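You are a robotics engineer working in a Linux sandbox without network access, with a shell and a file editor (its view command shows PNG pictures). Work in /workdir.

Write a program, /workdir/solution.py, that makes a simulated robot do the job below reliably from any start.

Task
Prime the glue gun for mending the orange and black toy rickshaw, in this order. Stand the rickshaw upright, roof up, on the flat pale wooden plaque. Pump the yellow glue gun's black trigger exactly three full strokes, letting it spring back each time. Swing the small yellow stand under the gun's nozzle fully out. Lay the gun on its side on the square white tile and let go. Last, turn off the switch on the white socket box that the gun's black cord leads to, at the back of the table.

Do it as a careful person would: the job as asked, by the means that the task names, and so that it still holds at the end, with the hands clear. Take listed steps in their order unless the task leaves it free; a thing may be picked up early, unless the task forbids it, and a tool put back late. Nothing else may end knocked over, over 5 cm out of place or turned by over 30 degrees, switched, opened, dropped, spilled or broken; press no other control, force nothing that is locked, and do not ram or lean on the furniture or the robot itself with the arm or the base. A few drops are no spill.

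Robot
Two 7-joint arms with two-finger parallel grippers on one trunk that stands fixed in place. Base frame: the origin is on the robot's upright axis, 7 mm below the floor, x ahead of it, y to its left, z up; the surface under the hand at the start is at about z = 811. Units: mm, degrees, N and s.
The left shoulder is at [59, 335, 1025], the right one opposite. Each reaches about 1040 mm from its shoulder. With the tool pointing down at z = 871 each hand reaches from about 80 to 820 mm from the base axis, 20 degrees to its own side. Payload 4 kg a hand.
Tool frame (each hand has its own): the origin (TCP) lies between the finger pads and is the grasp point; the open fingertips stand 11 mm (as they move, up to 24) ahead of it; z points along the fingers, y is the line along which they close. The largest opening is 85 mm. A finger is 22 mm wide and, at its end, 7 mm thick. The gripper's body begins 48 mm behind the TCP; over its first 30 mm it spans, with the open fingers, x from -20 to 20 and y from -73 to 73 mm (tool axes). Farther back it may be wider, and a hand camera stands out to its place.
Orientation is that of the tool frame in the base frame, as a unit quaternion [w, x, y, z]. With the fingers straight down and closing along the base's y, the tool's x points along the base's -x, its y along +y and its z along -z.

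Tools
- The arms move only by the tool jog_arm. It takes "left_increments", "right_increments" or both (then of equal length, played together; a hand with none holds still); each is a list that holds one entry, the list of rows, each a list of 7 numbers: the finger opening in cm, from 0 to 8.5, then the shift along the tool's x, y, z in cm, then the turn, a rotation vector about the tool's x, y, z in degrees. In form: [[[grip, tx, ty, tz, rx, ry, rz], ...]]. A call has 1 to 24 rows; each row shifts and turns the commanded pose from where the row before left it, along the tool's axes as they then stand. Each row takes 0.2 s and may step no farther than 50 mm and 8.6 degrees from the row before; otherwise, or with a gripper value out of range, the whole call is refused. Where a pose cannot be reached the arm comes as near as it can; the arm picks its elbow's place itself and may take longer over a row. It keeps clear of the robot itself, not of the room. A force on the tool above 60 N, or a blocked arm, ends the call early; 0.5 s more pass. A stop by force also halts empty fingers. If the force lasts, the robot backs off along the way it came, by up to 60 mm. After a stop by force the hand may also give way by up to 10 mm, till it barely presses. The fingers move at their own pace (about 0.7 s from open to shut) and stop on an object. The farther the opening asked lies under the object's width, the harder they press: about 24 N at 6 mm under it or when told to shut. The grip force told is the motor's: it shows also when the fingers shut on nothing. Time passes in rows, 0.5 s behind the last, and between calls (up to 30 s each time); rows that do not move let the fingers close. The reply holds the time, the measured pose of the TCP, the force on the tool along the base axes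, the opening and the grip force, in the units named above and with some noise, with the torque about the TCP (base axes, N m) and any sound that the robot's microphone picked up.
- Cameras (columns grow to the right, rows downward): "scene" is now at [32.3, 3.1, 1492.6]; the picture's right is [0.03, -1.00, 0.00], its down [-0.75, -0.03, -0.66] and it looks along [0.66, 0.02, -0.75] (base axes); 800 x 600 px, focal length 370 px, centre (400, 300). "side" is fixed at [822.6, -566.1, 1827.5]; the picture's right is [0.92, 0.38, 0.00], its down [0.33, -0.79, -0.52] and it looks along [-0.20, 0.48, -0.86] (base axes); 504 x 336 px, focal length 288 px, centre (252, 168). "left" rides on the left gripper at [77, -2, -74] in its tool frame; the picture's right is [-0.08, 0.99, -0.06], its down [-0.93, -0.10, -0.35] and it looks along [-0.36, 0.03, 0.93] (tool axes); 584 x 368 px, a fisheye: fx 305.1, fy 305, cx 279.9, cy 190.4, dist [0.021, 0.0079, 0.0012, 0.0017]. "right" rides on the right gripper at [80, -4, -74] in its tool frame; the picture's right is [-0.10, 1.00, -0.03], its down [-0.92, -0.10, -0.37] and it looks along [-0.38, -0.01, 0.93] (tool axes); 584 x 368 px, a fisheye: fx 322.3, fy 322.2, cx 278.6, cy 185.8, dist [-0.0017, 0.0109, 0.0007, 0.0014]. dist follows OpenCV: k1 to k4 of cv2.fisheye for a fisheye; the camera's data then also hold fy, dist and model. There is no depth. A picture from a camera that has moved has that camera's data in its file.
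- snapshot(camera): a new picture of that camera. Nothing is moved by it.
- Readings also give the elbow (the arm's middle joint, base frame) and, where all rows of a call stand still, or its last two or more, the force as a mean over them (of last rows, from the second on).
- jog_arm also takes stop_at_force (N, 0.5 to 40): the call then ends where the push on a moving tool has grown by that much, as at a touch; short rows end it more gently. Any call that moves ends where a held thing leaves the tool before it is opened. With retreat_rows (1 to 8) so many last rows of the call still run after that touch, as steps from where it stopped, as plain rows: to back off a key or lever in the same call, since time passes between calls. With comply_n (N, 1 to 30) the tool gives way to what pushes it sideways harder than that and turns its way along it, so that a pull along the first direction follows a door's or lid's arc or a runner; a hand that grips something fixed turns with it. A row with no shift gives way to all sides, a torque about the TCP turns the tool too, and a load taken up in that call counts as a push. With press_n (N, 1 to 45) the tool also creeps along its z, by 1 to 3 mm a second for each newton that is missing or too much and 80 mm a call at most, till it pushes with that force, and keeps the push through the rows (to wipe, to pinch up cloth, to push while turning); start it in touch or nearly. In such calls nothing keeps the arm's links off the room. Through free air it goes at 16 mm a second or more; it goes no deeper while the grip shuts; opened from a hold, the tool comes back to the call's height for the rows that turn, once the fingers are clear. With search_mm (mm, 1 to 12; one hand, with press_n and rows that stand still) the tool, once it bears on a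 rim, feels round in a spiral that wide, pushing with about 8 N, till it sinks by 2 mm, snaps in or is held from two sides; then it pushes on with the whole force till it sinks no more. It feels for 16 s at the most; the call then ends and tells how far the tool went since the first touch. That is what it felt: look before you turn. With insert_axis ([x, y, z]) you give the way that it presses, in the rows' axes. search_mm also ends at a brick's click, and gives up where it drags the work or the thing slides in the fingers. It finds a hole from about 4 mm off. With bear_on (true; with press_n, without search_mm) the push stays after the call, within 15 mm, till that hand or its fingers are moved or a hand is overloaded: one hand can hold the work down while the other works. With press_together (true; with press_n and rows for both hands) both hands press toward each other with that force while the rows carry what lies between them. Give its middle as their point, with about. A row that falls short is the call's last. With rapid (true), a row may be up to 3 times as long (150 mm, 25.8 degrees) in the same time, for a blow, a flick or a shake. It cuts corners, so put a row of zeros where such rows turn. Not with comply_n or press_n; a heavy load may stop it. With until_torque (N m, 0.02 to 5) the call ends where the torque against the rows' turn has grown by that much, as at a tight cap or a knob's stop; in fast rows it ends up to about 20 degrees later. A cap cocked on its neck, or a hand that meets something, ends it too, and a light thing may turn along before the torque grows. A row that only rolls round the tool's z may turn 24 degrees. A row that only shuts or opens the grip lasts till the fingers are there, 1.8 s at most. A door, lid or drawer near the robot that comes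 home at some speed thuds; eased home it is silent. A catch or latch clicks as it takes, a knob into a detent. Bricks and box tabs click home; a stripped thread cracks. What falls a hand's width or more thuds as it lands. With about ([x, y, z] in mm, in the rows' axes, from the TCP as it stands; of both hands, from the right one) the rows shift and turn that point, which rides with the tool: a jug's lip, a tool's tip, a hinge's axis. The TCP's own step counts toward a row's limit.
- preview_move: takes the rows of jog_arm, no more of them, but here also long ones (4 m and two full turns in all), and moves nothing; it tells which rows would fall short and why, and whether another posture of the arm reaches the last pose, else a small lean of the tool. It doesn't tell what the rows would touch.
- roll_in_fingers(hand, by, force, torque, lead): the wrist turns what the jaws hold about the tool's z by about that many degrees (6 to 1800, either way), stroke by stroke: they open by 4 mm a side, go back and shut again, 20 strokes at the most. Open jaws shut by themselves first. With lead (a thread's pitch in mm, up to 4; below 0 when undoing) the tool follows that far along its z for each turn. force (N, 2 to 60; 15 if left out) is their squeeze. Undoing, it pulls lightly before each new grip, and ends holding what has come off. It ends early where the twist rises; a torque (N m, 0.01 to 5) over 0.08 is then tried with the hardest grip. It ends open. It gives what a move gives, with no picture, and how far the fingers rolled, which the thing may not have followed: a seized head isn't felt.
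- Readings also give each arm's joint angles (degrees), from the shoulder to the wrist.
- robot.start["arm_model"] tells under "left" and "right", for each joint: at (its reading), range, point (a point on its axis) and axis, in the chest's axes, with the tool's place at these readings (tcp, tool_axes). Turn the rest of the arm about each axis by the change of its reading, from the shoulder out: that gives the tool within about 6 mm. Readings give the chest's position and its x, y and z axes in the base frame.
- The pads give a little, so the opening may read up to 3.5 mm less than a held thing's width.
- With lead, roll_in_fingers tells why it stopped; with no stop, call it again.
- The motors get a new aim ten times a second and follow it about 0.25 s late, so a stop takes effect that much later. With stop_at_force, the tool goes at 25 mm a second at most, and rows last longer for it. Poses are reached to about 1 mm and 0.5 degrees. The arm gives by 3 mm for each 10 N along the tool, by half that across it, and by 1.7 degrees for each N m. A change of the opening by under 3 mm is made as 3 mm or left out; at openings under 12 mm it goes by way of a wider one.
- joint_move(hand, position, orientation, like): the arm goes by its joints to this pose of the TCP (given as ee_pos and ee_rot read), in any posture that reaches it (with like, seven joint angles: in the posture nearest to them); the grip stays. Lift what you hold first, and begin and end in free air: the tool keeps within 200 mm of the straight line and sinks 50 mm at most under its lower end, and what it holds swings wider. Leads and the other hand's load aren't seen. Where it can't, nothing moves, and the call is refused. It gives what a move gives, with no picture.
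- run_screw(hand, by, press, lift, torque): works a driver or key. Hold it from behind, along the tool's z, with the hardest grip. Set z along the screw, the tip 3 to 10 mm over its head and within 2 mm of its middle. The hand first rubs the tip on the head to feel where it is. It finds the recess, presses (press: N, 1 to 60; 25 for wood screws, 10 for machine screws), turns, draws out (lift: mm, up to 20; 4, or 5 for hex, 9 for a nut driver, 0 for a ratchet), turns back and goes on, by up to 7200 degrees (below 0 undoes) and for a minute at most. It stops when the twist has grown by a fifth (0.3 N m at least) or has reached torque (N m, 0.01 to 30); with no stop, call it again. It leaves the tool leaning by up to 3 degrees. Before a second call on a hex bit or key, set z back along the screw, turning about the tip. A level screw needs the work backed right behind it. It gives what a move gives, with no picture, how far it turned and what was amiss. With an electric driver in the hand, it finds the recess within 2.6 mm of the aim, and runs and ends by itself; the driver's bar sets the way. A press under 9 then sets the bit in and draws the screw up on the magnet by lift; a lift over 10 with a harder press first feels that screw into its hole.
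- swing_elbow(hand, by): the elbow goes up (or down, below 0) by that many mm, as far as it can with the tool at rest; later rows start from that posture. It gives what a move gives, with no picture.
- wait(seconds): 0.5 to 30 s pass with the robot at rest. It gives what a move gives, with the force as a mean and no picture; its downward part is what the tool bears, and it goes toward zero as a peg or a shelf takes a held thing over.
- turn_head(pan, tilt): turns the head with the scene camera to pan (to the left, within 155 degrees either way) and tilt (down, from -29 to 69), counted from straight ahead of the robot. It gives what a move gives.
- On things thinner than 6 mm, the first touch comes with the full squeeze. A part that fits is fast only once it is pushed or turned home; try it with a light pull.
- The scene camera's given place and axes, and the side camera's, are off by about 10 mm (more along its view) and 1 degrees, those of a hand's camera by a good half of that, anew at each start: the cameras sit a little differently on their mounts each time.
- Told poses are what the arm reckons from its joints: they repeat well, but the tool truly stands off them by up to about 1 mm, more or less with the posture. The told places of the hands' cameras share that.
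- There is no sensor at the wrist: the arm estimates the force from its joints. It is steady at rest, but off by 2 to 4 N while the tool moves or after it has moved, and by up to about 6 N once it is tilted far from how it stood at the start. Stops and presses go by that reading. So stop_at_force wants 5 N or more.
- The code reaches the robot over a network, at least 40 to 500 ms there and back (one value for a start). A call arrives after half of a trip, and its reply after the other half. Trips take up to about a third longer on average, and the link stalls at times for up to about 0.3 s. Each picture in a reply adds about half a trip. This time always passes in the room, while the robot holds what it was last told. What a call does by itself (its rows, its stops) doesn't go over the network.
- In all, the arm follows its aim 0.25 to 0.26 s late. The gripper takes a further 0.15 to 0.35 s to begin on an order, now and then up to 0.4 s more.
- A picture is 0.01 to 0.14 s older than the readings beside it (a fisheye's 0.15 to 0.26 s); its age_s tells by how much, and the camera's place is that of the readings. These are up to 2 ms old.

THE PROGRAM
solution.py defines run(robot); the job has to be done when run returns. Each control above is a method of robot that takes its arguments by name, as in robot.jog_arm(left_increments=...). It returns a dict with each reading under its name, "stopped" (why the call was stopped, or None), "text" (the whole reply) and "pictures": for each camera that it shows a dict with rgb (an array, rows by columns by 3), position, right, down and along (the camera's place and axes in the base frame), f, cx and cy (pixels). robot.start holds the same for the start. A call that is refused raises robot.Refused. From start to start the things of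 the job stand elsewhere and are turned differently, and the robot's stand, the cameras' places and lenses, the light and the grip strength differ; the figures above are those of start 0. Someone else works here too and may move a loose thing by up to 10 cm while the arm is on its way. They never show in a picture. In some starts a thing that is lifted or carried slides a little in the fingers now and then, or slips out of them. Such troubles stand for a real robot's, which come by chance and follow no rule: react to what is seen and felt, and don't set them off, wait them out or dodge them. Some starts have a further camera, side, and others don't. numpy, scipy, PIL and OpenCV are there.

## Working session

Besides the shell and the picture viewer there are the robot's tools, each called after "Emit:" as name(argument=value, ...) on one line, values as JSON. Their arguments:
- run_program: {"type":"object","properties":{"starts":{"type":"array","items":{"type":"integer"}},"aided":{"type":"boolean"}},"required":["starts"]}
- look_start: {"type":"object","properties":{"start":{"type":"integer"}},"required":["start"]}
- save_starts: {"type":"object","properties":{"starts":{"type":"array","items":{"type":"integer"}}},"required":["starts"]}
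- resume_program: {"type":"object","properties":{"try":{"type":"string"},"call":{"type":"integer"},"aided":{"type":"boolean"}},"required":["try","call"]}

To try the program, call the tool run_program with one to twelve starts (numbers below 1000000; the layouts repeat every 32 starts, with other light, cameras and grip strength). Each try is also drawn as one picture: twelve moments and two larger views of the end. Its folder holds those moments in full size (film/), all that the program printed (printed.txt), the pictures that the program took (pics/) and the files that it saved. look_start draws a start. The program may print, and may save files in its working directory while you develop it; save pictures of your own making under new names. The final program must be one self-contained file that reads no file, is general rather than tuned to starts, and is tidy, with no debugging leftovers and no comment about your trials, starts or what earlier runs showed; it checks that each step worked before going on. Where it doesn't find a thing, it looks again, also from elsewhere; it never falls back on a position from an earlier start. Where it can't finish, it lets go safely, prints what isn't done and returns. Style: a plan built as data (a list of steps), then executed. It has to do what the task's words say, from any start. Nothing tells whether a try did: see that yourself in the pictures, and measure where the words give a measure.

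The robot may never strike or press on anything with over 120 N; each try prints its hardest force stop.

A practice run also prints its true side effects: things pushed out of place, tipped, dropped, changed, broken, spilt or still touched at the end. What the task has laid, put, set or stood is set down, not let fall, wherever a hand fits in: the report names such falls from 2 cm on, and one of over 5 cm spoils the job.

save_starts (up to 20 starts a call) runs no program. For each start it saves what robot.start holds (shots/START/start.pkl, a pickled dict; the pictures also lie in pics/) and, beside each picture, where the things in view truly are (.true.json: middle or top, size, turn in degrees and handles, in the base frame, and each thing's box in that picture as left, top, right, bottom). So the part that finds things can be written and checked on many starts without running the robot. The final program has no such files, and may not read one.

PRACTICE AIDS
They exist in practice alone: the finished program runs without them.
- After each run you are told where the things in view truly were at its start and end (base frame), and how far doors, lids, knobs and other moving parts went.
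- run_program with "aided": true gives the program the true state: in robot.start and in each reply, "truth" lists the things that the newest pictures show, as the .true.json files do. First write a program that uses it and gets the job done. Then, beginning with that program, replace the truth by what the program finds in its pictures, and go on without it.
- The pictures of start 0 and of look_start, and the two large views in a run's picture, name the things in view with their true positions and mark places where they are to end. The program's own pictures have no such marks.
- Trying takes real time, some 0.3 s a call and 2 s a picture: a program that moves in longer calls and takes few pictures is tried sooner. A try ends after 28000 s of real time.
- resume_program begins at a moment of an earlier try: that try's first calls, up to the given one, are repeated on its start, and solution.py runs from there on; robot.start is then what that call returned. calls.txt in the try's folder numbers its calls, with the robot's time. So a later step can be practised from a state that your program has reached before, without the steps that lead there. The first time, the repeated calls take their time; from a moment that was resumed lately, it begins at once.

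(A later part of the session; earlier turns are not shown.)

```bash
cd /workdir && cat dev/p4_job.py
```

```text
# ---------------------------------------------------------------- where the hands go

HOVER = 130          # the hand looks from this far before it goes in
CLEARANCE = 14       # of a carried thing over what it is to be set on
TRIGGER_SPAN = 76.5  # from the back of the handle to the front of the released trigger
TRIGGER_TRAVEL = 15
GUN_MIDDLE = np.array([-15, -24, -16])  # of the side on which the gun lies
HELD_YAW = -85       # of the held gun: the nozzle points to the free hand
LAID_YAW = -110      # of the gun on the tile: the cord trails behind the handle


def rickshaw_grasps(toy):
    """Across the hood, leaning along the toy as far as the reach asks for."""
    for heading, pitch, swivel, roll in product((0, 180), range(0, 61, 5), (0, -12, 12), (0, -8, 8)):
        along = 10 if heading and pitch > 25 else -22
        axes = rot_z(swivel) @ toy.R @ rot([roll, 0, 0]) @ tool_axes(heading, pitch, heading)
        yield pitch / 10 + abs(swivel) / 3 + abs(roll) / 2 + heading / 180, Pose(toy.at([along, 0, 16]), axes)


def rickshaw_push(toy, way):
    """A corner of the shut fingers, pointing along the way, low against the near side of the rickshaw's front."""
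    side = np.sign(wrap(toy.yaw - way))
    axes = tool_axes(way + 90 * side, 55, way)
    return Pose(toy.at([36, 22 * side, -14]) - axes @ [-11, 0, fingertip(0)], axes)


def barrel_grasps(gun):
    for pitch in range(0, 46, 3):
        yield pitch, Pose(gun.at([18, -52, 12]), gun.R @ tool_axes(0, pitch, 0))


def handle_grasps(gun):
    for pitch in (0, 10, 20, 30):
        yield pitch, Pose(gun.at([-61.5, 6, 0]), gun.R @ tool_axes(-73, pitch, -73)).backed(14 + pitch / 8)


def trigger_grasps(gun):
    """One finger behind the handle and one in front of the trigger."""
    yield 0, Pose(gun.at([-39, -14, 0]), gun.R @ tool_axes(-90)).backed(4.5)


def stand_push(gun, angle):
    """Shut fingers against the end of the stand when it points at that angle, leaning away from the other hand."""
    tips = gun.at(STAND_PIVOT) + gun.R @ rot_z(angle) @ [21 * gun.k + 11, -11, -8]
    return Pose(tips, gun.R @ tool_axes(angle, 20, 180)).backed(fingertip(0))


def rocker_pushes(socket):
    """The lower edge of the shut fingers on the OFF end of the rocker."""
    for lean in range(40, 62, 3):
        axes = tool_axes(socket.yaw, lean, socket.yaw)
        yield lean, Pose(socket.at([-13.5, 0, 5.5]) - axes @ [-11, 0, fingertip(0)], axes)


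def rickshaw_goals(plaque):
    """Poses of the rickshaw a little above the middle of the plaque, best along its length."""
    top = plaque.at([0, 0, PLAQUE.rest]) + CLEARANCE * UP
    for turn in range(0, 360, 15):
        yield abs(wrap(turn, 180)) / 15, RICKSHAW.resting(top, plaque.yaw + turn, top[2], plaque.k)


def gun_goals(tile):
    top = tile.at([0, 0, TILE.rest]) + CLEARANCE * UP
    for turn in range(0, 111, 5):
        yield turn, gun_over(top, LAID_YAW + turn, tile.k)


def gun_over(point, yaw, k):
    """The gun lying level with the middle of its lower side at the point."""
    return Pose(point - k * rot_z(yaw) @ GUN_MIDDLE, rot_z(yaw), k)


def tilt(pose):
    return between(pose.R[:, 2], UP)


def turn_between(a, b):
    return length(rotvec(a.R.T @ b.R))


# ---------------------------------------------------------------- the job

class Job:
    def __init__(self, robot):
        self.body = Body(robot)
        self.hand, self.helper = self.body.left, self.body.right
        self.table = None    # a place on the table top, with the size factor of the things
        self.bench = None    # a free place on the table, behind the gun's saucer
        self.places = {}     # where each thing was last known to be
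        self.held = None     # the thing in the hand
        self.held_width = 0
        self.refuge = None   # a pose of the held thing from which it can safely be set down
        self.strokes = 0

    # -------- seeing

    def survey(self):
        """Find the gun, then measure the cameras and the table from views around it."""
        for overview in self.body.overviews():
            zones = (Pose(np.array([700.0, 50.0, 780.0]), np.eye(3), k) for k in (0.95, 0.83, 1.08))
            gun = next(filter(None, (locate([overview], GUN, zone, 550, 0.08) for zone in zones)), None)
            if gun:
                break
        require(gun, "the glue gun is not in sight")
        middle = overview.eye + (gun.at([0, 100, -GUN.rest]) - overview.eye) * 0.93 / gun.k
        self.body.headroom = middle[2] + 170
        views, anchors = [overview], []
        for arm in self.body.arms:
            views += [arm.view(middle + [0, 50 * side, 0], 310 if side else 280, 75 * side, 15 if side else 35)
                      for side in (arm.sign, 0, -arm.sign)]
            anchors += finger_anchor(views[-3:], arm.pose)
            arm.park()
        level = calibrate(views, middle, anchors)
        self.body.headroom = level + 170
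        zone = Pose(at_height(middle, level), np.eye(3), 0.93 * (overview.eye[2] - level) / (overview.eye[2] - middle[2]))
        gun = require(locate(views, GUN, zone, 300, 0.05), "the views of the glue gun do not agree")
        self.table = replace(zone, k=gun.k)
        self.places[GUN] = gun
        spots = [at_height(gun.at([-back, -20, 0]), level) for back in range(137, 400, 5)]
        self.bench = next((spot for spot in spots if apart(spot, self.hand.shoulder) < STRETCH - 40), spots[-1])
        note("SURVEY guess", middle[2], "level", level, "k", gun.k, off_truth(GUN, gun), self.body.mounts)  # DEV

    def all_in_sight(self):
        return all(self.seek(shape) for shape in (TILE, PLAQUE, RICKSHAW))

    def zone(self, point):
        return replace(self.table, p=at_height(point, self.table.p[2]))

    def sightings(self, shape):
        """Where a thing seems to be: as seen from the head, then from the hands all over the table."""
        for view in self.body.overviews():
            yield locate([view], shape, self.table, 750)
        spots = [self.bench + offset for offset in ([-130, -80, 0], [0, 350, 0], [330, -450, 0], [-130, 200, 0], [330, 400, 0])]
        for spot in ([self.places[shape].p] if shape in self.places else []) + spots:
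            with suppress(Trouble):
                yield locate([self.body.arm_for(spot).view(spot, 450)], shape, self.zone(spot), 350)

    def seek(self, shape):
        """Search the whole table for a thing, and make sure of it from close by."""
        for guess in filter(None, self.sightings(shape)):
            with suppress(Trouble):
                view = self.body.arm_for(guess.p).view(guess.p, 330, lean=40 if shape is SOCKET else 15)
                self.places[shape] = require(locate([view], shape, self.zone(guess.p), 220), "it is something else")
                note("SEEK", shape.name, off_truth(shape, self.places[shape]))  # DEV
                return self.places[shape]
        raise Trouble(f"the {shape.name} is not in sight")

    def follow(self, shape, views, under=None):
        """Find a thing again in new views, at or near its last place; None if it is not there."""
        if under:
            views = [copy(view) for view in views]
            for view in views:
                view.hide([self.places[under].at(part) for parts in under.layers.values() for part in parts])
        last = self.places[shape]
        pose, agreement = fit(views, shape, last, slack=(8, 8) if shape is self.held else None)
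        note("FOLLOW", shape.name, agreement, off_truth(shape, pose))  # DEV
        if agreement < shape.sure:
            unmoved = agreement > 0.55 and apart(pose.p, last.p) < 8
            pose = locate(views, shape, self.zone(last.p), 260) or (pose if unmoved else None)
            note("  ->", pose and off_truth(shape, pose))  # DEV
        if pose:
            self.places[shape] = pose
        return pose

    def glance(self):
        return [self.hand.look(), self.body.overview()]

    # -------- handling

    def grasp_for(self, shape, grasps, goals=()):
        """The easiest grasp of a thing with which the hand also gets it to one of the goals."""
        pose = self.places[shape]
        grasp = self.hand.easiest(grasps(pose), lambda grasp: not goals or any(
            self.hand.reaches(grasp.carried(pose, goal).shifted(-2 * CLEARANCE * UP)) for _, goal in goals))
        return require(grasp, f"the {shape.name} is out of reach")

    def reach_for(self, shape, grasps, opening, goals=()):
        """Bring the open fingers round a thing, following it if it is moved meanwhile."""
        for _ in range(6):
            self.helper.park()
            aim = self.grasp_for(shape, grasps, goals)
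            self.hand.travel(self.hand.within_reach(aim.backed(HOVER)), opening)
            pose = self.follow(shape, self.glance())
            if not pose:
                self.seek(shape)
                continue
            grasp = self.grasp_for(shape, grasps, goals)
            if length(grasp.p - aim.p) > 25 or turn_between(aim, grasp) > 20:
                continue
            self.hand.move(grasp.backed(50), step=25)
            if not self.stayed(shape, pose):
                continue
            self.hand.feel(grasp, 9)
            if length(self.hand.pose.p - grasp.p) < 4:
                return
            self.hand.back_off(60)
        raise Trouble(f"the fingers did not get round the {shape.name}")

    def stayed(self, shape, pose):
        now = self.follow(shape, [self.hand.look()])
        return now is not None and apart(now.p, pose.p) < 4 and abs(wrap(now.yaw - pose.yaw)) < 4

    def pick_up(self, shape, grasps, width, lift, goals=()):
        width *= self.table.k
        self.reach_for(shape, grasps, width + 22, list(goals))
        self.hand.set_grip(width - 16, 3)
        self.held, self.held_width, self.refuge = shape, width, self.places[shape].shifted(lift * UP)
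        require(abs(self.hand.width - width) < 9, f"the fingers missed the {shape.name}")
        self.carry(self.refuge)

    def hand_for(self, goal):
        """The hand's pose that puts the held thing at the goal."""
        return self.hand.pose.carried(self.places[self.held], goal)

    def easiest_goal(self, goals):
        pose = self.places[self.held]
        hand = self.hand.easiest((cost + turn_between(pose, goal) / 45, self.hand_for(goal)) for cost, goal in goals)
        return hand and pose.carried(self.hand.pose, hand)

    def carry(self, *goals):
        start = self.hand.pose
        try:
            self.hand.move(*[self.hand_for(goal) for goal in goals], step=18, turn=6)
        finally:
            self.places[self.held] = self.places[self.held].carried(start, self.hand.pose)
        require(self.has_hold(), f"the {self.held.name} slipped out of the fingers")

    def has_hold(self):
        return self.held is not None and self.hand.width > self.held_width - 12

    def see_held(self, views):
        require(self.has_hold(), f"the {self.held.name} slipped out of the fingers")
        return require(self.follow(self.held, views), f"the {self.held.name} is not seen in the hand")

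    def set_down(self, level):
        """Lower the held thing till it bears on what is at that level, and let go."""
        start = self.hand.pose
        drop = self.held.lowest(self.places[self.held]) - level
        if self.has_hold() and not self.hand.feel(start.shifted(-max(0, drop - 6) * UP), 8):
            self.hand.feel(start.shifted(-(drop + 4) * UP), 6, step=1.2)
        self.places[self.held] = self.places[self.held].carried(start, self.hand.pose)
        self.held = None
        self.hand.set_grip(self.held_width + 20)
        self.hand.back_off(HOVER)

    def put_on(self, support, goals_on, short=0):
        """Set the held thing on a support, after a last look from so far short of it that the support still shows.

        If the support is gone or out of reach, the thing goes back down where it was taken up.
        """
        start = self.places[self.held]
        goal = self.easiest_goal(goals_on(self.places[support]))
        for _ in range(5):
            if not goal:
                break
            pose, aim = self.places[self.held], goal
            lookout = start.part_way(aim, 1 - short / max(short, apart(start.p, aim.p), 1))
            self.carry(replace(pose, p=at_height(pose.p, max(pose.p[2], aim.p[2]))), lookout)
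            views = self.glance()
            self.see_held(views)
            goal = self.follow(support, views, under=self.held) and self.easiest_goal(goals_on(self.places[support]))
            if goal and apart(goal.p, aim.p) < 8:
                self.carry(goal)
                return self.set_down(self.places[support].at([0, 0, support.rest])[2])
        self.put_back()
        self.seek(support)
        raise Trouble(f"the {support.name} was not where the hand could get to it")

    def put_back(self):
        if self.has_hold():
            with suppress(Trouble):
                self.carry(self.refuge)
        self.set_down(self.table.p[2])

    def let_go(self):
        """Free both hands safely, whatever they were doing."""
        for arm in (self.helper, self.hand):
            with suppress(Trouble):
                if arm is self.hand and self.held:
                    self.put_back()
                elif arm.pose.p[2] < self.body.headroom - 60:
                    arm.set_grip(arm.width + 20 if arm is self.hand else arm.grip)
                    arm.back_off(80)
                if arm is self.helper:
                    arm.park()

    def rests_on(self, shape, support, middle):
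        """Whether the thing lies level with that place of it near the middle of the support."""
        views = self.glance()
        pose, base = self.follow(shape, views), self.follow(support, views, under=shape)
        return bool(pose and base) and tilt(pose) < 15 and apart(pose.at(middle), base.p) < 18

    # -------- the rickshaw

    def stand_rickshaw(self):
        if not self.hand.easiest(rickshaw_grasps(self.places[RICKSHAW])):
            self.turn_rickshaw()
        self.pick_up(RICKSHAW, rickshaw_grasps, 52, 2 * PLAQUE.rest + CLEARANCE, rickshaw_goals(self.places[PLAQUE]))
        self.put_on(PLAQUE, rickshaw_goals)

    def turn_rickshaw(self):
        """Swing the front of a far rickshaw away about its rear axle, so that a leaning hand can take it from behind."""
        toy = self.seek(RICKSHAW)
        way = azimuth(toy.p - self.hand.shoulder)
        axle = Pose(toy.at([-28, 0, 0]), np.eye(3))
        pushes = [rickshaw_push(toy.carried(axle, replace(axle, R=rot_z(turn))), way)
                  for turn in np.linspace(0, np.clip(0.7 * wrap(way - toy.yaw), -60, 60), 20)]
        self.hand.travel(pushes[0].backed(HOVER), WIDE_OPEN)
        require(self.stayed(RICKSHAW, toy), "the rickshaw was moved")
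        self.hand.set_grip(0)
        self.hand.move(pushes[0].shifted(-20 * toward(way)), step=20)
        self.hand.play(pushes, stop_at_force=10)
        self.hand.back_off(HOVER)
        self.seek(RICKSHAW)

    def rickshaw_stands(self):
        return self.rests_on(RICKSHAW, PLAQUE, np.zeros(3))

    # -------- the trigger

    def pump_trigger(self):
        self.hand.park()
        if not self.hand.easiest(trigger_grasps(self.places[GUN])):
            self.fetch_gun()
        span = TRIGGER_SPAN * self.table.k
        self.reach_for(GUN, trigger_grasps, span + 9)
        while self.strokes < 3:
            self.stroke(span, span - TRIGGER_TRAVEL * self.table.k)
        self.hand.back_off(HOVER)

    def fetch_gun(self):
        """Lay the gun down nearer, where the hand can come at the trigger from above."""
        self.pick_up(GUN, barrel_grasps, 45, 18)
        gun = self.places[GUN]
        goals = []
        for back, side in product(range(100, 300, 10), range(-40, 130, 20)):
            goal = GUN.resting(gun.at([-back, side, 0]), gun.yaw, self.table.p[2] + CLEARANCE, gun.k)
            rim = goal.at(np.concatenate(GUN.layers["yellow"]))
            crowding = sum(max(0, 100 - np.linalg.norm(rim - self.places[other].p, axis=1).min()) for other in (TILE, PLAQUE))
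            if self.hand.easiest(trigger_grasps(goal.shifted(15 * gun.R[:, 0]))):
                goals.append((np.hypot(back, side) + 3 * crowding, goal))
        goal = require(self.easiest_goal(goals), "there is no place for the glue gun within reach")
        self.carry(gun.shifted(-80 * toward(gun.yaw)), goal)
        self.set_down(self.table.p[2])

    def stroke(self, span, pressed):
        """Pinch the gun, lift it clear of its saucer, squeeze the trigger home, and lay the gun back to release it."""
        rest = self.grasp_for(GUN, trigger_grasps)
        pinch = rest.shifted(3 * rest.R[:, 1]).backed(3)
        clicks = self.body.clicks
        self.hand.move(rest)
        self.hand.play([pinch] * 2, grip=span - 8)
        self.hand.play([pinch.backed(6), pinch.backed(11)])
        self.hand.set_grip(pressed - 35)
        for _ in range(6):
            width = self.hand.width
            self.body.call("wait", seconds=1.0)
            if width - self.hand.width < 0.3 and self.hand.width < pressed + 3:
                break
        full = -8 < self.hand.width - pressed < 3 or self.body.clicks > clicks
        self.strokes += full
        note("STROKE", self.strokes, self.hand.width / self.table.k, self.hand.reading("grip_force"), self.hand.reading("ft_force"))  # DEV
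        self.hand.set_grip(span - 8)
        self.hand.play([pinch.backed(6), pinch.backed(2)])
        self.hand.set_grip(span + 9)
        require(full, "the trigger did not go all the way in")
        for _ in range(4):
            self.body.call("wait", seconds=1.0)
            view = self.hand.look()
            if trigger_is_out(view, require(self.follow(GUN, [view]), "the glue gun is gone from the fingers")):
                return
        raise Trouble("the trigger did not spring back")

    def trigger_pumped(self):
        return self.strokes == 3

    # -------- the stand

    def hold_gun(self):
        """Hold the gun by its handle, lying level over the bench."""
        if self.held is not GUN:
            self.pick_up(GUN, handle_grasps, 38, 22, gun_goals(self.places[TILE]))
            self.carry(*[gun_over(self.bench + 24 * UP, yaw, self.table.k) for yaw in (self.places[GUN].yaw, HELD_YAW)])
            self.refuge = self.places[GUN]

    def swing_stand(self):
        self.hold_gun()
        self.helper.travel(stand_push(self.places[GUN], 35).backed(110), 0)
        angle = self.see_stand() - 22
        gun, clicks = self.places[GUN], self.body.clicks
        self.helper.move(stand_push(gun, angle).backed(35))
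        require(not self.helper.feel(stand_push(gun, angle), 9), "the fingers met something beside the stand")
        for end in (STAND_OUT - 1, STAND_OUT + 5, STAND_OUT + 11):
            arc = [stand_push(gun, a) for a in np.linspace(angle, end, 2 + int((end - angle) / 5))]
            if self.helper.play(arc, stop_at_force=35) or self.body.clicks > clicks:
                break
            angle = end
        eased = self.helper.pose.shifted(6 * self.helper.pose.R[:, 1])
        self.helper.move(eased, eased.backed(110), step=20)

    def see_stand(self):
        view = self.helper.look()
        angle = stand_angle(view, self.see_held([view, self.hand.look()]))
        note("STAND", angle)  # DEV
        return require(angle, "the stand is not in sight")

    def stand_is_out(self):
        return self.see_stand() > STAND_OUT - 9

    # -------- the tile

    def lay_gun(self):
        self.helper.park()
        self.hold_gun()
        self.put_on(TILE, gun_goals, short=110)

    def gun_lies(self):
        return self.rests_on(GUN, TILE, GUN_MIDDLE)

    # -------- the switch

    def turn_off(self):
        arm = self.body.arm_for(self.seek(SOCKET).p)
        socket = self.see_socket(arm)
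        push = require(arm.easiest(rocker_pushes(socket)), "the switch is out of reach")
        arm.set_grip(0)
        arm.move(push.shifted(38 * UP).backed(20), push.shifted(17 * UP), step=20)
        arm.press(push.shifted(-6 * UP), unit(socket.R @ [-0.06, 0, -1]), 54)
        arm.move(push.shifted(38 * UP).backed(20))

    def see_socket(self, arm):
        views = [arm.look()]
        for distance in (260, 190):
            views.insert(0, arm.view(self.places[SOCKET].at([0, 30, 0]), distance, lean=40))
            socket, agreement = fit_switch(views[:2], self.places[SOCKET])
            note("SOCKET", agreement, off_truth(SOCKET, socket))  # DEV
            require(agreement > 0.55, "the switch is not where it seemed to be")
            self.places[SOCKET] = socket
        return socket

    def lamp_is_dark(self):
        socket = self.places[SOCKET]
        view = self.body.arm_for(socket.p).view(socket.at([0, 30, 0]), 220, lean=40)
        lit, dark = (fit_switch([view], socket, state)[1] for state in (True, False))
        note("LAMP", lit, dark)  # DEV
        return dark > max(lit, 0.4)


# ---------------------------------------------------------------- the plan

@dataclass
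class Step:
    name: str
    act: Callable
    check: Callable
    tries: int


PLAN = [
    Step("find the things on the table", Job.survey, Job.all_in_sight, 2),
    Step("stand the rickshaw on the plaque", Job.stand_rickshaw, Job.rickshaw_stands, 6),
    Step("pump the trigger three full strokes", Job.pump_trigger, Job.trigger_pumped, 5),
    Step("swing the stand fully out", Job.swing_stand, Job.stand_is_out, 6),
    Step("lay the glue gun on the tile", Job.lay_gun, Job.gun_lies, 6),
    Step("turn off the switch on the socket box", Job.turn_off, Job.lamp_is_dark, 4),
]


def carry_out(job, step):
    for _ in range(step.tries):
        note("=====", step.name)  # DEV
        try:
            step.act(job)
            if step.check(job):
                return True
            print(f"{step.name}: the check failed")
        except Trouble as trouble:
            print(f"{step.name}: {trouble}")
            note("TROUBLE", trouble)  # DEV
            job.let_go()
    return False


def run(robot):
    job = Job(robot)
    remaining = list(PLAN)
    try:
        while remaining and carry_out(job, remaining[0]):
            remaining.pop(0)
    finally:
        job.let_go()
        for arm in job.body.arms:
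            with suppress(Trouble):
                arm.park()
        print("Not done: " + "; ".join(step.name for step in remaining) if remaining else "All steps done.")
```

```bash
cd /workdir && cat dev/p3_robot.py dev/devnotes.py dev/build.py
```

```text
# ---------------------------------------------------------------- the robot

HAND_LENGTH = 310  # from the wrist to the TCP
STRETCH = 715      # from the shoulder to the wrist, with the elbow still a little bent
FOLD = 295         # the same with the elbow nearly folded
GIVE = np.array([1.1, 1.1, 0.4])  # of a fingertip along the tool's axes, in mm to the newton
WIDE_OPEN = 85
PARKED = [-27, -13, 0, 102, 0, 82, 57]  # joint angles of either arm at rest, with the elbow up
FELL_SHORT = "fell short"
LENS = np.array([78, -3, -74])  # the hand camera in the tool frame
GAZE = unit([-0.3, 0, 0.95])    # a line of sight of that camera that passes well clear of the fingers


def tool_axes(heading, lean=0.0, way=0.0):
    """Fingers down with the camera toward the heading, then swung by the lean to point along the way."""
    return rot(np.cross(-UP, toward(way)) * lean) @ rot_z(heading) @ FINGERS_DOWN


def heading_and_lean(axes):
    lean = unit(np.cross(-UP, axes[:, 2])) * between(-UP, axes[:, 2])
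    return azimuth((rot(-lean) @ axes)[:, 0]), lean


def fingertip(opening):
    """How far the fingertips stand ahead of the TCP; they swing forward on their links as they close."""
    return np.sqrt(57.15 ** 2 - (opening / 2 - 4.9) ** 2) - 32.04


def finger_parts(opening):
    tip, half = fingertip(opening), opening / 2
    pad = np.concatenate([box((-13, 13), (half - 2, half + 9), [tip + 1]), box((-15, 15), (half - 2, half + 24), [tip - 45])])
    link = np.concatenate([box((-20, 20), (half - 4, half + 32), [tip - 40]), box((-22, 22), (0, max(45, half + 34)), [-70])])
    return [part * [1, side, 1] for part in (pad, link) for side in (1, -1)]


class Arm:
    def __init__(self, body, side):
        self.body = body
        self.side = side
        self.sign = 1 if side == "left" else -1
        self.shoulder = np.array([59.0, 335.0 * self.sign, 1025.0])
        self.grip = min(WIDE_OPEN, self.width)

    def reading(self, name):
        return np.array(self.body.readings[f"{self.side}_{name}"], float)

    @property
    def pose(self):
        return Pose(self.reading("ee_pos"), Rotation.from_quat(np.roll(self.reading("ee_rot"), -1)).as_matrix())

    @property
    def width(self):
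        return float(self.reading("width"))

    def stretch(self, pose):
        return length(pose.backed(HAND_LENGTH).p - self.shoulder)

    def within_reach(self, pose):
        """The pose, drawn toward the shoulder by as much as it lies out of reach."""
        return pose.shifted(-1.2 * max(0, self.stretch(pose) - STRETCH) * toward(azimuth(pose.p - self.shoulder)))

    def reaches(self, pose):
        return FOLD < self.stretch(pose) and self.stretch(pose.shifted(25 * UP)) < STRETCH and abs(self.twist(pose)) < 145

    def easiest(self, choices, suits=lambda pose: True):
        """Of choices (cost, hand pose), the cheapest pose that the arm reaches and that suits; or None."""
        ranked = sorted(choices, key=lambda choice: choice[0] + (self.twist(choice[1]) / 70) ** 2)
        return next((pose for _, pose in ranked if self.reaches(pose) and suits(pose)), None)

    def twist(self, pose):
        """How far the hand is turned from the middle of its range."""
        return wrap(heading_and_lean(pose.R)[0] - azimuth(pose.p - self.shoulder))

    def bulk(self):
        """Convex parts that enclose the palm, its camera and the arm."""
        hand = self.pose
        joints = [hand.backed(150).p, hand.backed(HAND_LENGTH).p, self.reading("elbow"), self.shoulder]
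        cube = box((-42, 42), (-42, 42), (-42, 42))
        return [hand.at(box((-36, 36), (-44, 44), (-150, -65))), hand.at(box((30, 102), (-28, 28), (-125, -68))),
                *(spot + cube for a, b in zip(joints, joints[1:]) for spot in np.linspace(a, b, 7))]

    def path(self, goals, step, turn):
        """Poses along straight lines through the goals; the hand turns the way round that its joint allows."""
        here = self.pose
        heading, lean = heading_and_lean(here.R)
        by_joint = azimuth(here.p - self.shoulder) - self.sign * self.reading("joint angles")[6]
        state = np.array([*here.p, by_joint + wrap(heading - by_joint), *lean])
        poses = []
        for goal in goals:
            heading, lean = heading_and_lean(goal.R)
            nearest = state[3] + wrap(heading - state[3])
            heading = nearest if abs(nearest - state[3]) < 15 else azimuth(goal.p - self.shoulder) + self.twist(goal)
            change = np.array([*goal.p, heading, *lean]) - state
            rows = int(max(length(change[:3]) / step, (abs(change[3]) + length(change[4:])) / turn)) + 1
            for _ in range(rows):
                state = state + change / rows
                poses.append(Pose(state[:3], rot(state[4:]) @ rot_z(state[3]) @ FINGERS_DOWN))
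        return poses

    def play(self, poses, grip=None, **options):
        """Go through the poses, one to a row. Returns why the arm stopped short, or None."""
        self.grip = float(np.clip(self.grip if grip is None else grip, 0, WIDE_OPEN))
        for first in range(0, len(poses), 24):
            part = poses[first:first + 24]
            rows = [[float(value) for value in (self.grip / 10, *(a.local(b.p) / 10), *rotvec(a.R.T @ b.R))]
                    for a, b in zip([self.pose, *part], part)]
            reply = self.body.call("jog_arm", **{f"{self.side}_increments": [rows]}, **options)
            stopped = reply["stopped"] or (FELL_SHORT if "out of reach" in reply["text"] else None)
            note_move(self, part[-1], stopped)  # DEV
            if stopped:
                return stopped
        return None

    def feel(self, goal, force, step=4):
        """Go toward the goal till the hand meets that force. Returns why it stopped short, or None."""
        return self.play(self.path([goal], step, 3), stop_at_force=force)

    def press(self, spot, way, limit):
        """Feel toward the spot, push harder and harder along the way till something clicks, and draw back."""
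        start, unloaded, clicks = self.pose, self.reading("ft_force"), self.body.clicks
        self.feel(spot, 6, step=2)
        gone = self.pose.p - start.p
        for force in range(8, limit, 4):
            if self.body.clicks > clicks:
                break
            here = self.pose
            shift = here.R @ (GIVE * ((force * way + self.reading("ft_force") - unloaded) @ here.R))
            shift *= min(1, 7 / length(shift))
            gone += shift
            if self.play([here.shifted(share * shift) for share in (0.5, 1, 1, 1)]):
                break
        self.play(self.path([self.pose.shifted(-gone)], 15, 5))

    def move(self, *goals, grip=None, step=40, turn=7):
        """Go through the goals. A hand that was pushing on something ends off its goal, and is then corrected."""
        for route, tolerance in ((goals, 3), (goals[-1:], 9)):
            poses = self.path(route, step, turn)
            stopped = self.play([*poses, poses[-1]], grip)
            require(stopped in (None, FELL_SHORT), f"the {self.side} hand stopped on its way: {stopped}")
            if length(self.pose.p - goals[-1].p) < tolerance:
                return
        raise Trouble(f"the {self.side} hand {FELL_SHORT}")

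    def set_grip(self, grip, rows=2):
        self.play([self.pose] * rows, grip)

    def travel(self, goal, grip=None):
        """Move to the goal; if it is far, then by a way above the things on the table."""
        here = self.pose
        far = apart(goal.p, here.p) > 50 or length(rotvec(here.R.T @ goal.R)) > 30
        lifted = [self.within_reach(replace(pose, p=at_height(pose.p, self.body.headroom)))
                  for pose in (here, goal) if far and pose.p[2] < self.body.headroom]
        self.move(*lifted, goal, grip=grip)

    def back_off(self, by):
        self.move(self.pose.backed(min(by, 45)), self.within_reach(self.pose.backed(by)), step=25)

    def park(self):
        """Take the hand out of the way, and unwind the arm if it has drifted into a twisted posture."""
        rest = Pose(np.array([300.0, 460.0 * self.sign, 1130.0]), tool_axes(-30 * self.sign, 10, 30 * self.sign))
        if length(rest.p - self.pose.p) < 20:
            return
        self.travel(rest, WIDE_OPEN)
        if abs(self.reading("joint angles") - PARKED).max() > 35:
            with suppress(Trouble):
                self.body.call("joint_move", hand=self.side, position=rest.p.tolist(), like=PARKED,
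                               orientation=np.roll(Rotation.from_matrix(rest.R).as_quat(), 1).tolist())
            note_move(self, rest, "unwound")  # DEV

    def look(self):
        return self.body.look(self.side)

    def view(self, target, distance, turn=0, lean=15):
        """Take the hand camera to that distance from the target and look at it."""
        way = azimuth(target - self.shoulder)
        for tilt in range(lean, 66, 3):
            axes = tool_axes(way + turn, tilt, way)
            pose = Pose(target - axes @ (LENS + distance * GAZE), axes)
            pose = pose.backed(max(0, (pose.p[2] - self.body.headroom + 30) / axes[2, 2]))
            if self.stretch(pose) < STRETCH - 20:
                self.travel(pose, WIDE_OPEN)
                return self.look()
        raise Trouble("that place is too far off to look at")


class Body:
    """The robot with its newest readings and what is known of its cameras."""

    def __init__(self, robot):
        self.robot = robot
        self.readings = dict(robot.start)
        self.left, self.right = self.arms = Arm(self, "left"), Arm(self, "right")
        self.mounts = {camera: np.zeros(6) for camera in ("scene", "left", "right")}
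        self.headroom = min(arm.pose.p[2] for arm in self.arms)
        self.pan = None
        self.clicks = 0

    def call(self, control, **arguments):
        try:
            reply = getattr(self.robot, control)(**arguments)
        except self.robot.Refused as refusal:
            raise Trouble(f"the robot refused {control}: {refusal}") from refusal
        self.readings.update(reply)
        self.clicks += reply["text"].partition("heard:")[2].count("click")
        note_reply(reply)  # DEV
        return reply

    def look(self, camera):
        """A new view, in which what the robot itself covers is marked as hidden."""
        view = View(camera, self.call("snapshot", camera=camera)["pictures"][camera], self.mounts[camera])
        for arm in self.arms:
            view.hide([arm.pose.at(part) for part in finger_parts(arm.width)] + (arm.bulk() if arm.side != camera else []))
        note_view(self, view)  # DEV
        return view

    def overview(self, pan=5):
        if pan != self.pan:
            self.call("turn_head", pan=pan, tilt=50)
            self.pan = pan
        return self.look("scene")

    def overviews(self):
        """Views of the table from the head, with the hands out of the way: ahead, then to each side."""
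        for pan in (5, -30, 30):
            for arm in self.arms:
                arm.park()
            yield self.overview(pan)

    def arm_for(self, point):
        """The arm that is nearer to the point; the other one makes room."""
        near, far = sorted(self.arms, key=lambda arm: length(point - arm.shoulder))
        far.park()
        return near


import pickle as _pickle
np.set_printoptions(precision=1, suppress=True, linewidth=200)
_D = {"t": 0, "truth": {}, "n": 0}
_NAMES = {"glue gun": "glue gun", "rickshaw": "toy rickshaw", "plaque": "wooden plaque", "tile": "ceramic tile"}
def note(*a):
    with open("log.txt", "a") as f:
        print(f"{_D['t']:6.1f}", *[round(float(x), 2) if isinstance(x, (float, np.floating)) else x for x in a], file=f)
def note_reply(r):
    _D["t"] = r.get("time", _D["t"]) or _D["t"]
    for t in r.get("truth") or []:
        old = _D["truth"].get(t["name"])
        if old and t["name"] in _NAMES.values() and length(np.array(old["centre"]) - t["centre"]) > 4:
            note("      TRUE", t["name"], t["centre"], t.get("yaw"), t.get("tilt"))
        if old and "now" in t and abs(old["now"] - t["now"]) > 0.5: note("      TRUE", t["name"], t["now"])
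        _D["truth"][t["name"]] = t
    for l in (r.get("text") or "").split("\n"):
        if l.startswith("heard"): note("     ", l)
def note_move(arm, goal, stopped):
    p = arm.pose; h, l = heading_and_lean(p.R)
    note("  mv", arm.side[0], p.p.round(), "h", round(h), "l", round(length(l)), "err", round(length(p.p - goal.p), 1), round(length(rotvec(p.R.T @ goal.R)), 1),
         "F", arm.reading("ft_force"), "w", arm.width, float(arm.reading("grip_force")), "q", [round(x) for x in arm.reading("joint angles")], stopped or "")
def note_view(body, view):
    view.n = _D["n"]; _D["n"] += 1
    with open("views.pkl", "ab") as f:
        _pickle.dump(dict(camera=view.camera, mount=view.mount.copy(), hidden=np.packbits(view.hidden), t=_D["t"], truth={k: v for k, v in _D["truth"].items() if "gun" in k or "socket" in k or k in _NAMES.values()}), f)
    note("  view", view.n, view.camera)
def off_truth(shape, pose):
    T = _D["truth"]
    out = f"{pose.p} yaw {pose.yaw:.1f} tilt {between(pose.R[:, 2], UP):.1f}"
    try:
        if shape is SOCKET:
            t = T["socket switch"]; return out + f" ERR {pose.p - t['pivot'] + 2 * UP} {wrap(pose.yaw - azimuth(t['axis']) + 90):.1f}"
        t = T[_NAMES[shape.name]]
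        out += f" ERR {pose.p - t['centre']} {wrap(pose.yaw - t['yaw'], shape.period):.1f}"
        if shape is GUN: out += f" {between(pose.R[:, 2], T['glue gun stand']['axis']):.1f} k {pose.k * 223 / t['size'][0]:.3f}"
    except KeyError:
        pass
    return out
import glob,sys
final='final' in sys.argv
src=''.join(open(f).read() for f in sorted(glob.glob('/workdir/dev/p[0-9]_*.py')))
if final: src=''.join(l for l in src.splitlines(True) if not l.rstrip().endswith('# DEV'))
else:
    src+=open('/workdir/dev/devnotes.py').read()
    for extra in sys.argv[1:]: src+='\n'+open(extra).read()
compile(src,'solution.py','exec')
open('/workdir/solution.py','w').write(src); print('built','final' if final else 'dev',len(src.splitlines()),'lines')
```

```bash
cd /workdir && cat dev/p1_geom.py
```

```text
"""Prime the glue gun: rickshaw on the plaque, three trigger strokes, stand out, gun on the tile, socket off.

Lengths are in mm and angles in degrees. Shapes are given at a nominal size; the size
of the things at hand is measured in the pictures.
"""
from contextlib import suppress
from copy import copy
from dataclasses import dataclass, replace
from functools import cached_property
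from itertools import product
from typing import Callable

import cv2
import numpy as np
from scipy import ndimage
from scipy.optimize import least_squares, minimize
from scipy.spatial.transform import Rotation

UP = np.array([0.0, 0.0, 1.0])
FINGERS_DOWN = np.diag([1.0, -1.0, -1.0])
PAPER = 1.0  # most features of the table top lie on the newspaper, this far above it


class Trouble(Exception):
    """A step could not be done."""


def require(value, complaint):
    if not value:
        raise Trouble(complaint)
    return value


# ---------------------------------------------------------------- geometry

def rot(vector):
    return Rotation.from_rotvec(vector, degrees=True).as_matrix()


def rotvec(matrix):
    return Rotation.from_matrix(matrix).as_rotvec(degrees=True)


def rot_z(angle):
    return rot([0, 0, angle])


def unit(v):
    v = np.asarray(v, float)
    return v / np.maximum(np.linalg.norm(v, axis=-1, keepdims=True), 1e-9)


def length(v):
    return float(np.linalg.norm(v))


def apart(a, b):
    """The distance of two points as seen from above."""
    return length((a - b)[:2])


def wrap(angle, period=360):
    return (angle + period / 2) % period - period / 2


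def azimuth(v):
    return float(np.degrees(np.arctan2(v[1], v[0])))


def toward(angle):
    return np.array([np.cos(np.radians(angle)), np.sin(np.radians(angle)), 0.0])


def between(a, b):
    return float(np.degrees(np.arccos(np.clip(unit(a) @ unit(b), -1, 1))))


def at_height(point, z):
    return np.array([point[0], point[1], z], float)


@dataclass
class Pose:
    """Place p, axes R and size factor k of a thing or a tool."""
    p: np.ndarray
    R: np.ndarray
    k: float = 1.0

    @property
    def yaw(self):
        return azimuth(self.R[:, 0])

    def at(self, local):
        return self.p + self.k * np.asarray(local, float) @ self.R.T

    def local(self, points):
        return (np.asarray(points, float) - self.p) @ self.R / self.k

    def shifted(self, by):
        return replace(self, p=self.p + by)

    def backed(self, by):
        return self.shifted(-by * self.R[:, 2])

    def part_way(self, goal, share):
        return replace(self, p=self.p + share * (goal.p - self.p), R=self.R @ rot(share * rotvec(self.R.T @ goal.R)))

    def carried(self, old, new):
        """Where this pose goes when it rides along from the pose old to the pose new."""
        turn = new.R @ old.R.T
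        return replace(self, p=new.p + turn @ (self.p - old.p), R=turn @ self.R)


# ---------------------------------------------------------------- cameras

class View:
    """A picture with its camera model. The mount (shift and turn) is shared by all views of a camera."""

    def __init__(self, camera, picture, mount):
        self.camera = camera
        self.picture = picture
        self.mount = mount
        self.rgb = np.ascontiguousarray(picture["rgb"], dtype=np.uint8)
        self.told = Pose(np.array(picture["position"], float),
                         Rotation.from_matrix(np.column_stack([picture[a] for a in ("right", "down", "along")])).as_matrix())
        self.focal = np.array([picture["f"], picture.get("fy", picture["f"])], float)
        self.centre = np.array([picture["cx"], picture["cy"]], float)
        self.fisheye = picture.get("model") == "fisheye"
        self.dist = np.array(picture["dist"], float) if self.fisheye else None
        self.hidden = np.zeros(self.rgb.shape[:2], bool)

    def showing(self, rgb):
        return View(self.camera, {**self.picture, "rgb": rgb}, self.mount)

    @cached_property
    def colours(self):
        return colour_maps(self.rgb)

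    @property
    def eye(self):
        return self.told.at(self.mount[:3])

    @property
    def axes(self):
        return self.told.R @ rot(self.mount[3:])

    def _bend(self, angle):
        return np.polyval([*self.dist[3::-1], 1.0], angle * angle)

    def project(self, points):
        local = (np.asarray(points, float) - self.eye) @ self.axes
        if self.fisheye:
            radius = np.hypot(local[..., 0], local[..., 1]) + 1e-9
            angle = np.arctan2(radius, local[..., 2])
            gain = angle * self._bend(np.minimum(angle, 1.3)) / radius
        else:
            gain = 1 / np.maximum(local[..., 2], 1.0)
        return self.centre + self.focal * local[..., :2] * gain[..., None]

    def hide(self, parts):
        """Mark what lies behind these convex parts as not in view."""
        cover = self.hidden.astype(np.uint8)
        for part in parts:
            if ((part - self.eye) @ self.axes[:, 2]).min() > 10:
                cv2.fillConvexPoly(cover, cv2.convexHull(self.project(part).astype(np.int32)), 1)
        self.hidden = cover > 0

    def sample(self, image, points):
        """The image's values where the points appear, and whether they are in plain view."""
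        pixels = self.project(points).astype(np.float32)
        flat = pixels.reshape(-1, pixels.shape[-2], 2)
        values = cv2.remap(image, flat, None, cv2.INTER_LINEAR, borderMode=cv2.BORDER_REPLICATE)
        seen = cv2.remap((~self.hidden).astype(np.uint8), flat, None, cv2.INTER_NEAREST)
        return values.reshape(pixels.shape[:-1] + image.shape[2:]), seen.reshape(pixels.shape[:-1]) > 0


def level_grid(middle, half, step):
    """Points of a level square; rows run along y and columns along x."""
    ticks = np.arange(-half, half + step / 2, step)
    x, y = np.meshgrid(ticks, ticks)
    return middle + np.stack([x, y, np.zeros_like(x)], -1)


def crossing(eye_a, rays_a, eye_b, rays_b):
    """Where pairs of rays pass each other, and by how much they miss."""
    normal = np.cross(rays_a, rays_b)
    square = np.maximum((normal * normal).sum(-1), 1e-9)
    base = eye_b - eye_a
    depth = (np.cross(base, rays_b) * normal).sum(-1) / square
    return eye_a + depth[..., None] * rays_a, (base * normal).sum(-1) / np.sqrt(square)


def landmarks(view, middle):
    """Bearings and descriptors of features, found in the picture redrawn as from straight above."""
    step = float(np.clip(0.8 * length(view.eye - middle) / view.focal[0], 0.7, 1.6))
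    half = 380
    grey, seen = view.sample(cv2.cvtColor(view.rgb, cv2.COLOR_RGB2GRAY), level_grid(middle, half, step))
    grey = cv2.createCLAHE(2.0, (4, 4)).apply(grey)
    mask = cv2.erode(seen.astype(np.uint8), np.ones((13, 13), np.uint8))
    spots, descriptors = cv2.SIFT_create(1500, contrastThreshold=0.025).detectAndCompute(grey, mask)
    if len(spots) < 8:
        return None
    points = middle + np.array([[s.pt[0] * step - half, s.pt[1] * step - half, 0] for s in spots])
    return unit((points - view.eye) @ view.axes), descriptors, np.array([s.angle for s in spots])


def match_landmarks(views, middle):
    """Pairs of sightings of one feature: the two view numbers and the two bearings of each."""
    marks = [landmarks(view, middle) for view in views]
    found = []
    for i, j in zip(*np.triu_indices(len(views), 1)):
        if marks[i] is None or marks[j] is None:
            continue
        pairs = [(m.queryIdx, m.trainIdx) for m, n in cv2.BFMatcher().knnMatch(marks[i][1], marks[j][1], 2)
                 if m.distance < 0.75 * n.distance]
        if len(pairs) < 5:
            continue
        a, b = np.array(pairs).T
        points, miss = crossing(views[i].eye, marks[i][0][a] @ views[i].axes.T,
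                                views[j].eye, marks[j][0][b] @ views[j].axes.T)
        good = (abs(wrap(marks[i][2][a] - marks[j][2][b])) < 20) & (abs(miss) < 40) & (abs(points[:, 2] - middle[2]) < 200)
        found += [(i, j, marks[i][0][m], marks[j][0][n]) for m, n in np.array(pairs)[good][::1 + good.sum() // 120]]
    require(len(found) >= 60, "too little detail in the pictures to find the table")
    return [np.array(column) for column in zip(*found)]


def calibrate(views, middle, anchors):
    """Adjust the camera mounts till all views agree, and return the height of the table top.

    An anchor is a view, a known point, and the place where that view shows the point to be.
    """
    first, second, bearing_a, bearing_b = match_landmarks(views, middle)
    anchors = [(views.index(view), point, (shown - view.eye) @ view.axes) for view, point, shown in anchors]
    names = sorted({view.camera for view in views})
    owner = [names.index(view.camera) for view in views]
    spread = np.array([[8, 8, 18, 0.8, 0.8, 0.8] if name == "scene" else [4, 4, 10, 0.5, 0.5, 0.5] for name in names]
                      + [[0.4, 0.4, 0.4, 0.06, 0.06, 0.06]] * len(views))
    places = np.array([view.told.p for view in views])
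    axes = np.array([view.told.R for view in views])

    def cameras(x):
        change = x[1:].reshape(-1, 6) * spread
        change = change[owner] + change[len(names):]
        return places + np.einsum("nij,nj->ni", axes, change[:, :3]), axes @ rot(change[:, 3:])

    def sightings(eyes, turned):
        """For each pair of rays: its miss in units of the noise, its height, and the noise of that height."""
        rays_a = np.einsum("nij,nj->ni", turned[first], bearing_a)
        rays_b = np.einsum("nij,nj->ni", turned[second], bearing_b)
        points, miss = crossing(eyes[first], rays_a, eyes[second], rays_b)
        noise = np.linalg.norm(np.hstack([points - eyes[first], points - eyes[second]]), axis=1) / 700
        return miss / noise, points[:, 2], noise * np.hypot(2, 1 / (np.linalg.norm(rays_a - rays_b, axis=1) + 1e-3))

    def residuals(x, tolerance, on_table):
        eyes, turned = cameras(x)
        miss, heights, noise = sightings(eyes, turned)
        errors = np.concatenate([miss, ((heights - x[0]) / noise)[on_table]]) / tolerance
        return np.concatenate([0.5 * np.sign(errors) * np.sqrt(np.log1p(errors ** 2)), x[1:],
                               [(x[0] - FIXED[0]) * 5 if FIXED and len(on_table) else 0],  # DEV
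                               *(((point - eyes[i]) @ turned[i] - shown) / 0.6 for i, point, shown in anchors)])

    x = np.zeros(1 + spread.size)
    for tolerance in (8, 2):
        x = least_squares(residuals, x, args=(tolerance, []), max_nfev=12).x
    for _ in range(2):
        miss, heights, _ = sightings(*cameras(x))
        sound = heights[abs(miss) < 2]
        x[0] = sound[np.argmax((abs(sound[:, None] - sound[::3]) < 2).sum(1))]
        on_table = (abs(heights - x[0]) < 5) & (abs(miss) < 2)
        x = least_squares(residuals, x, args=(1, on_table), max_nfev=12).x
    for view, number in zip(views, owner):
        view.mount[:] = x[1:].reshape(-1, 6)[number] * spread[number]
    note("calibrate", len(first), on_table.sum(), np.bincount(np.r_[first, second]), np.median(abs(miss)))  # DEV
    return float(x[0]) - PAPER
FIXED = []  # DEV
```

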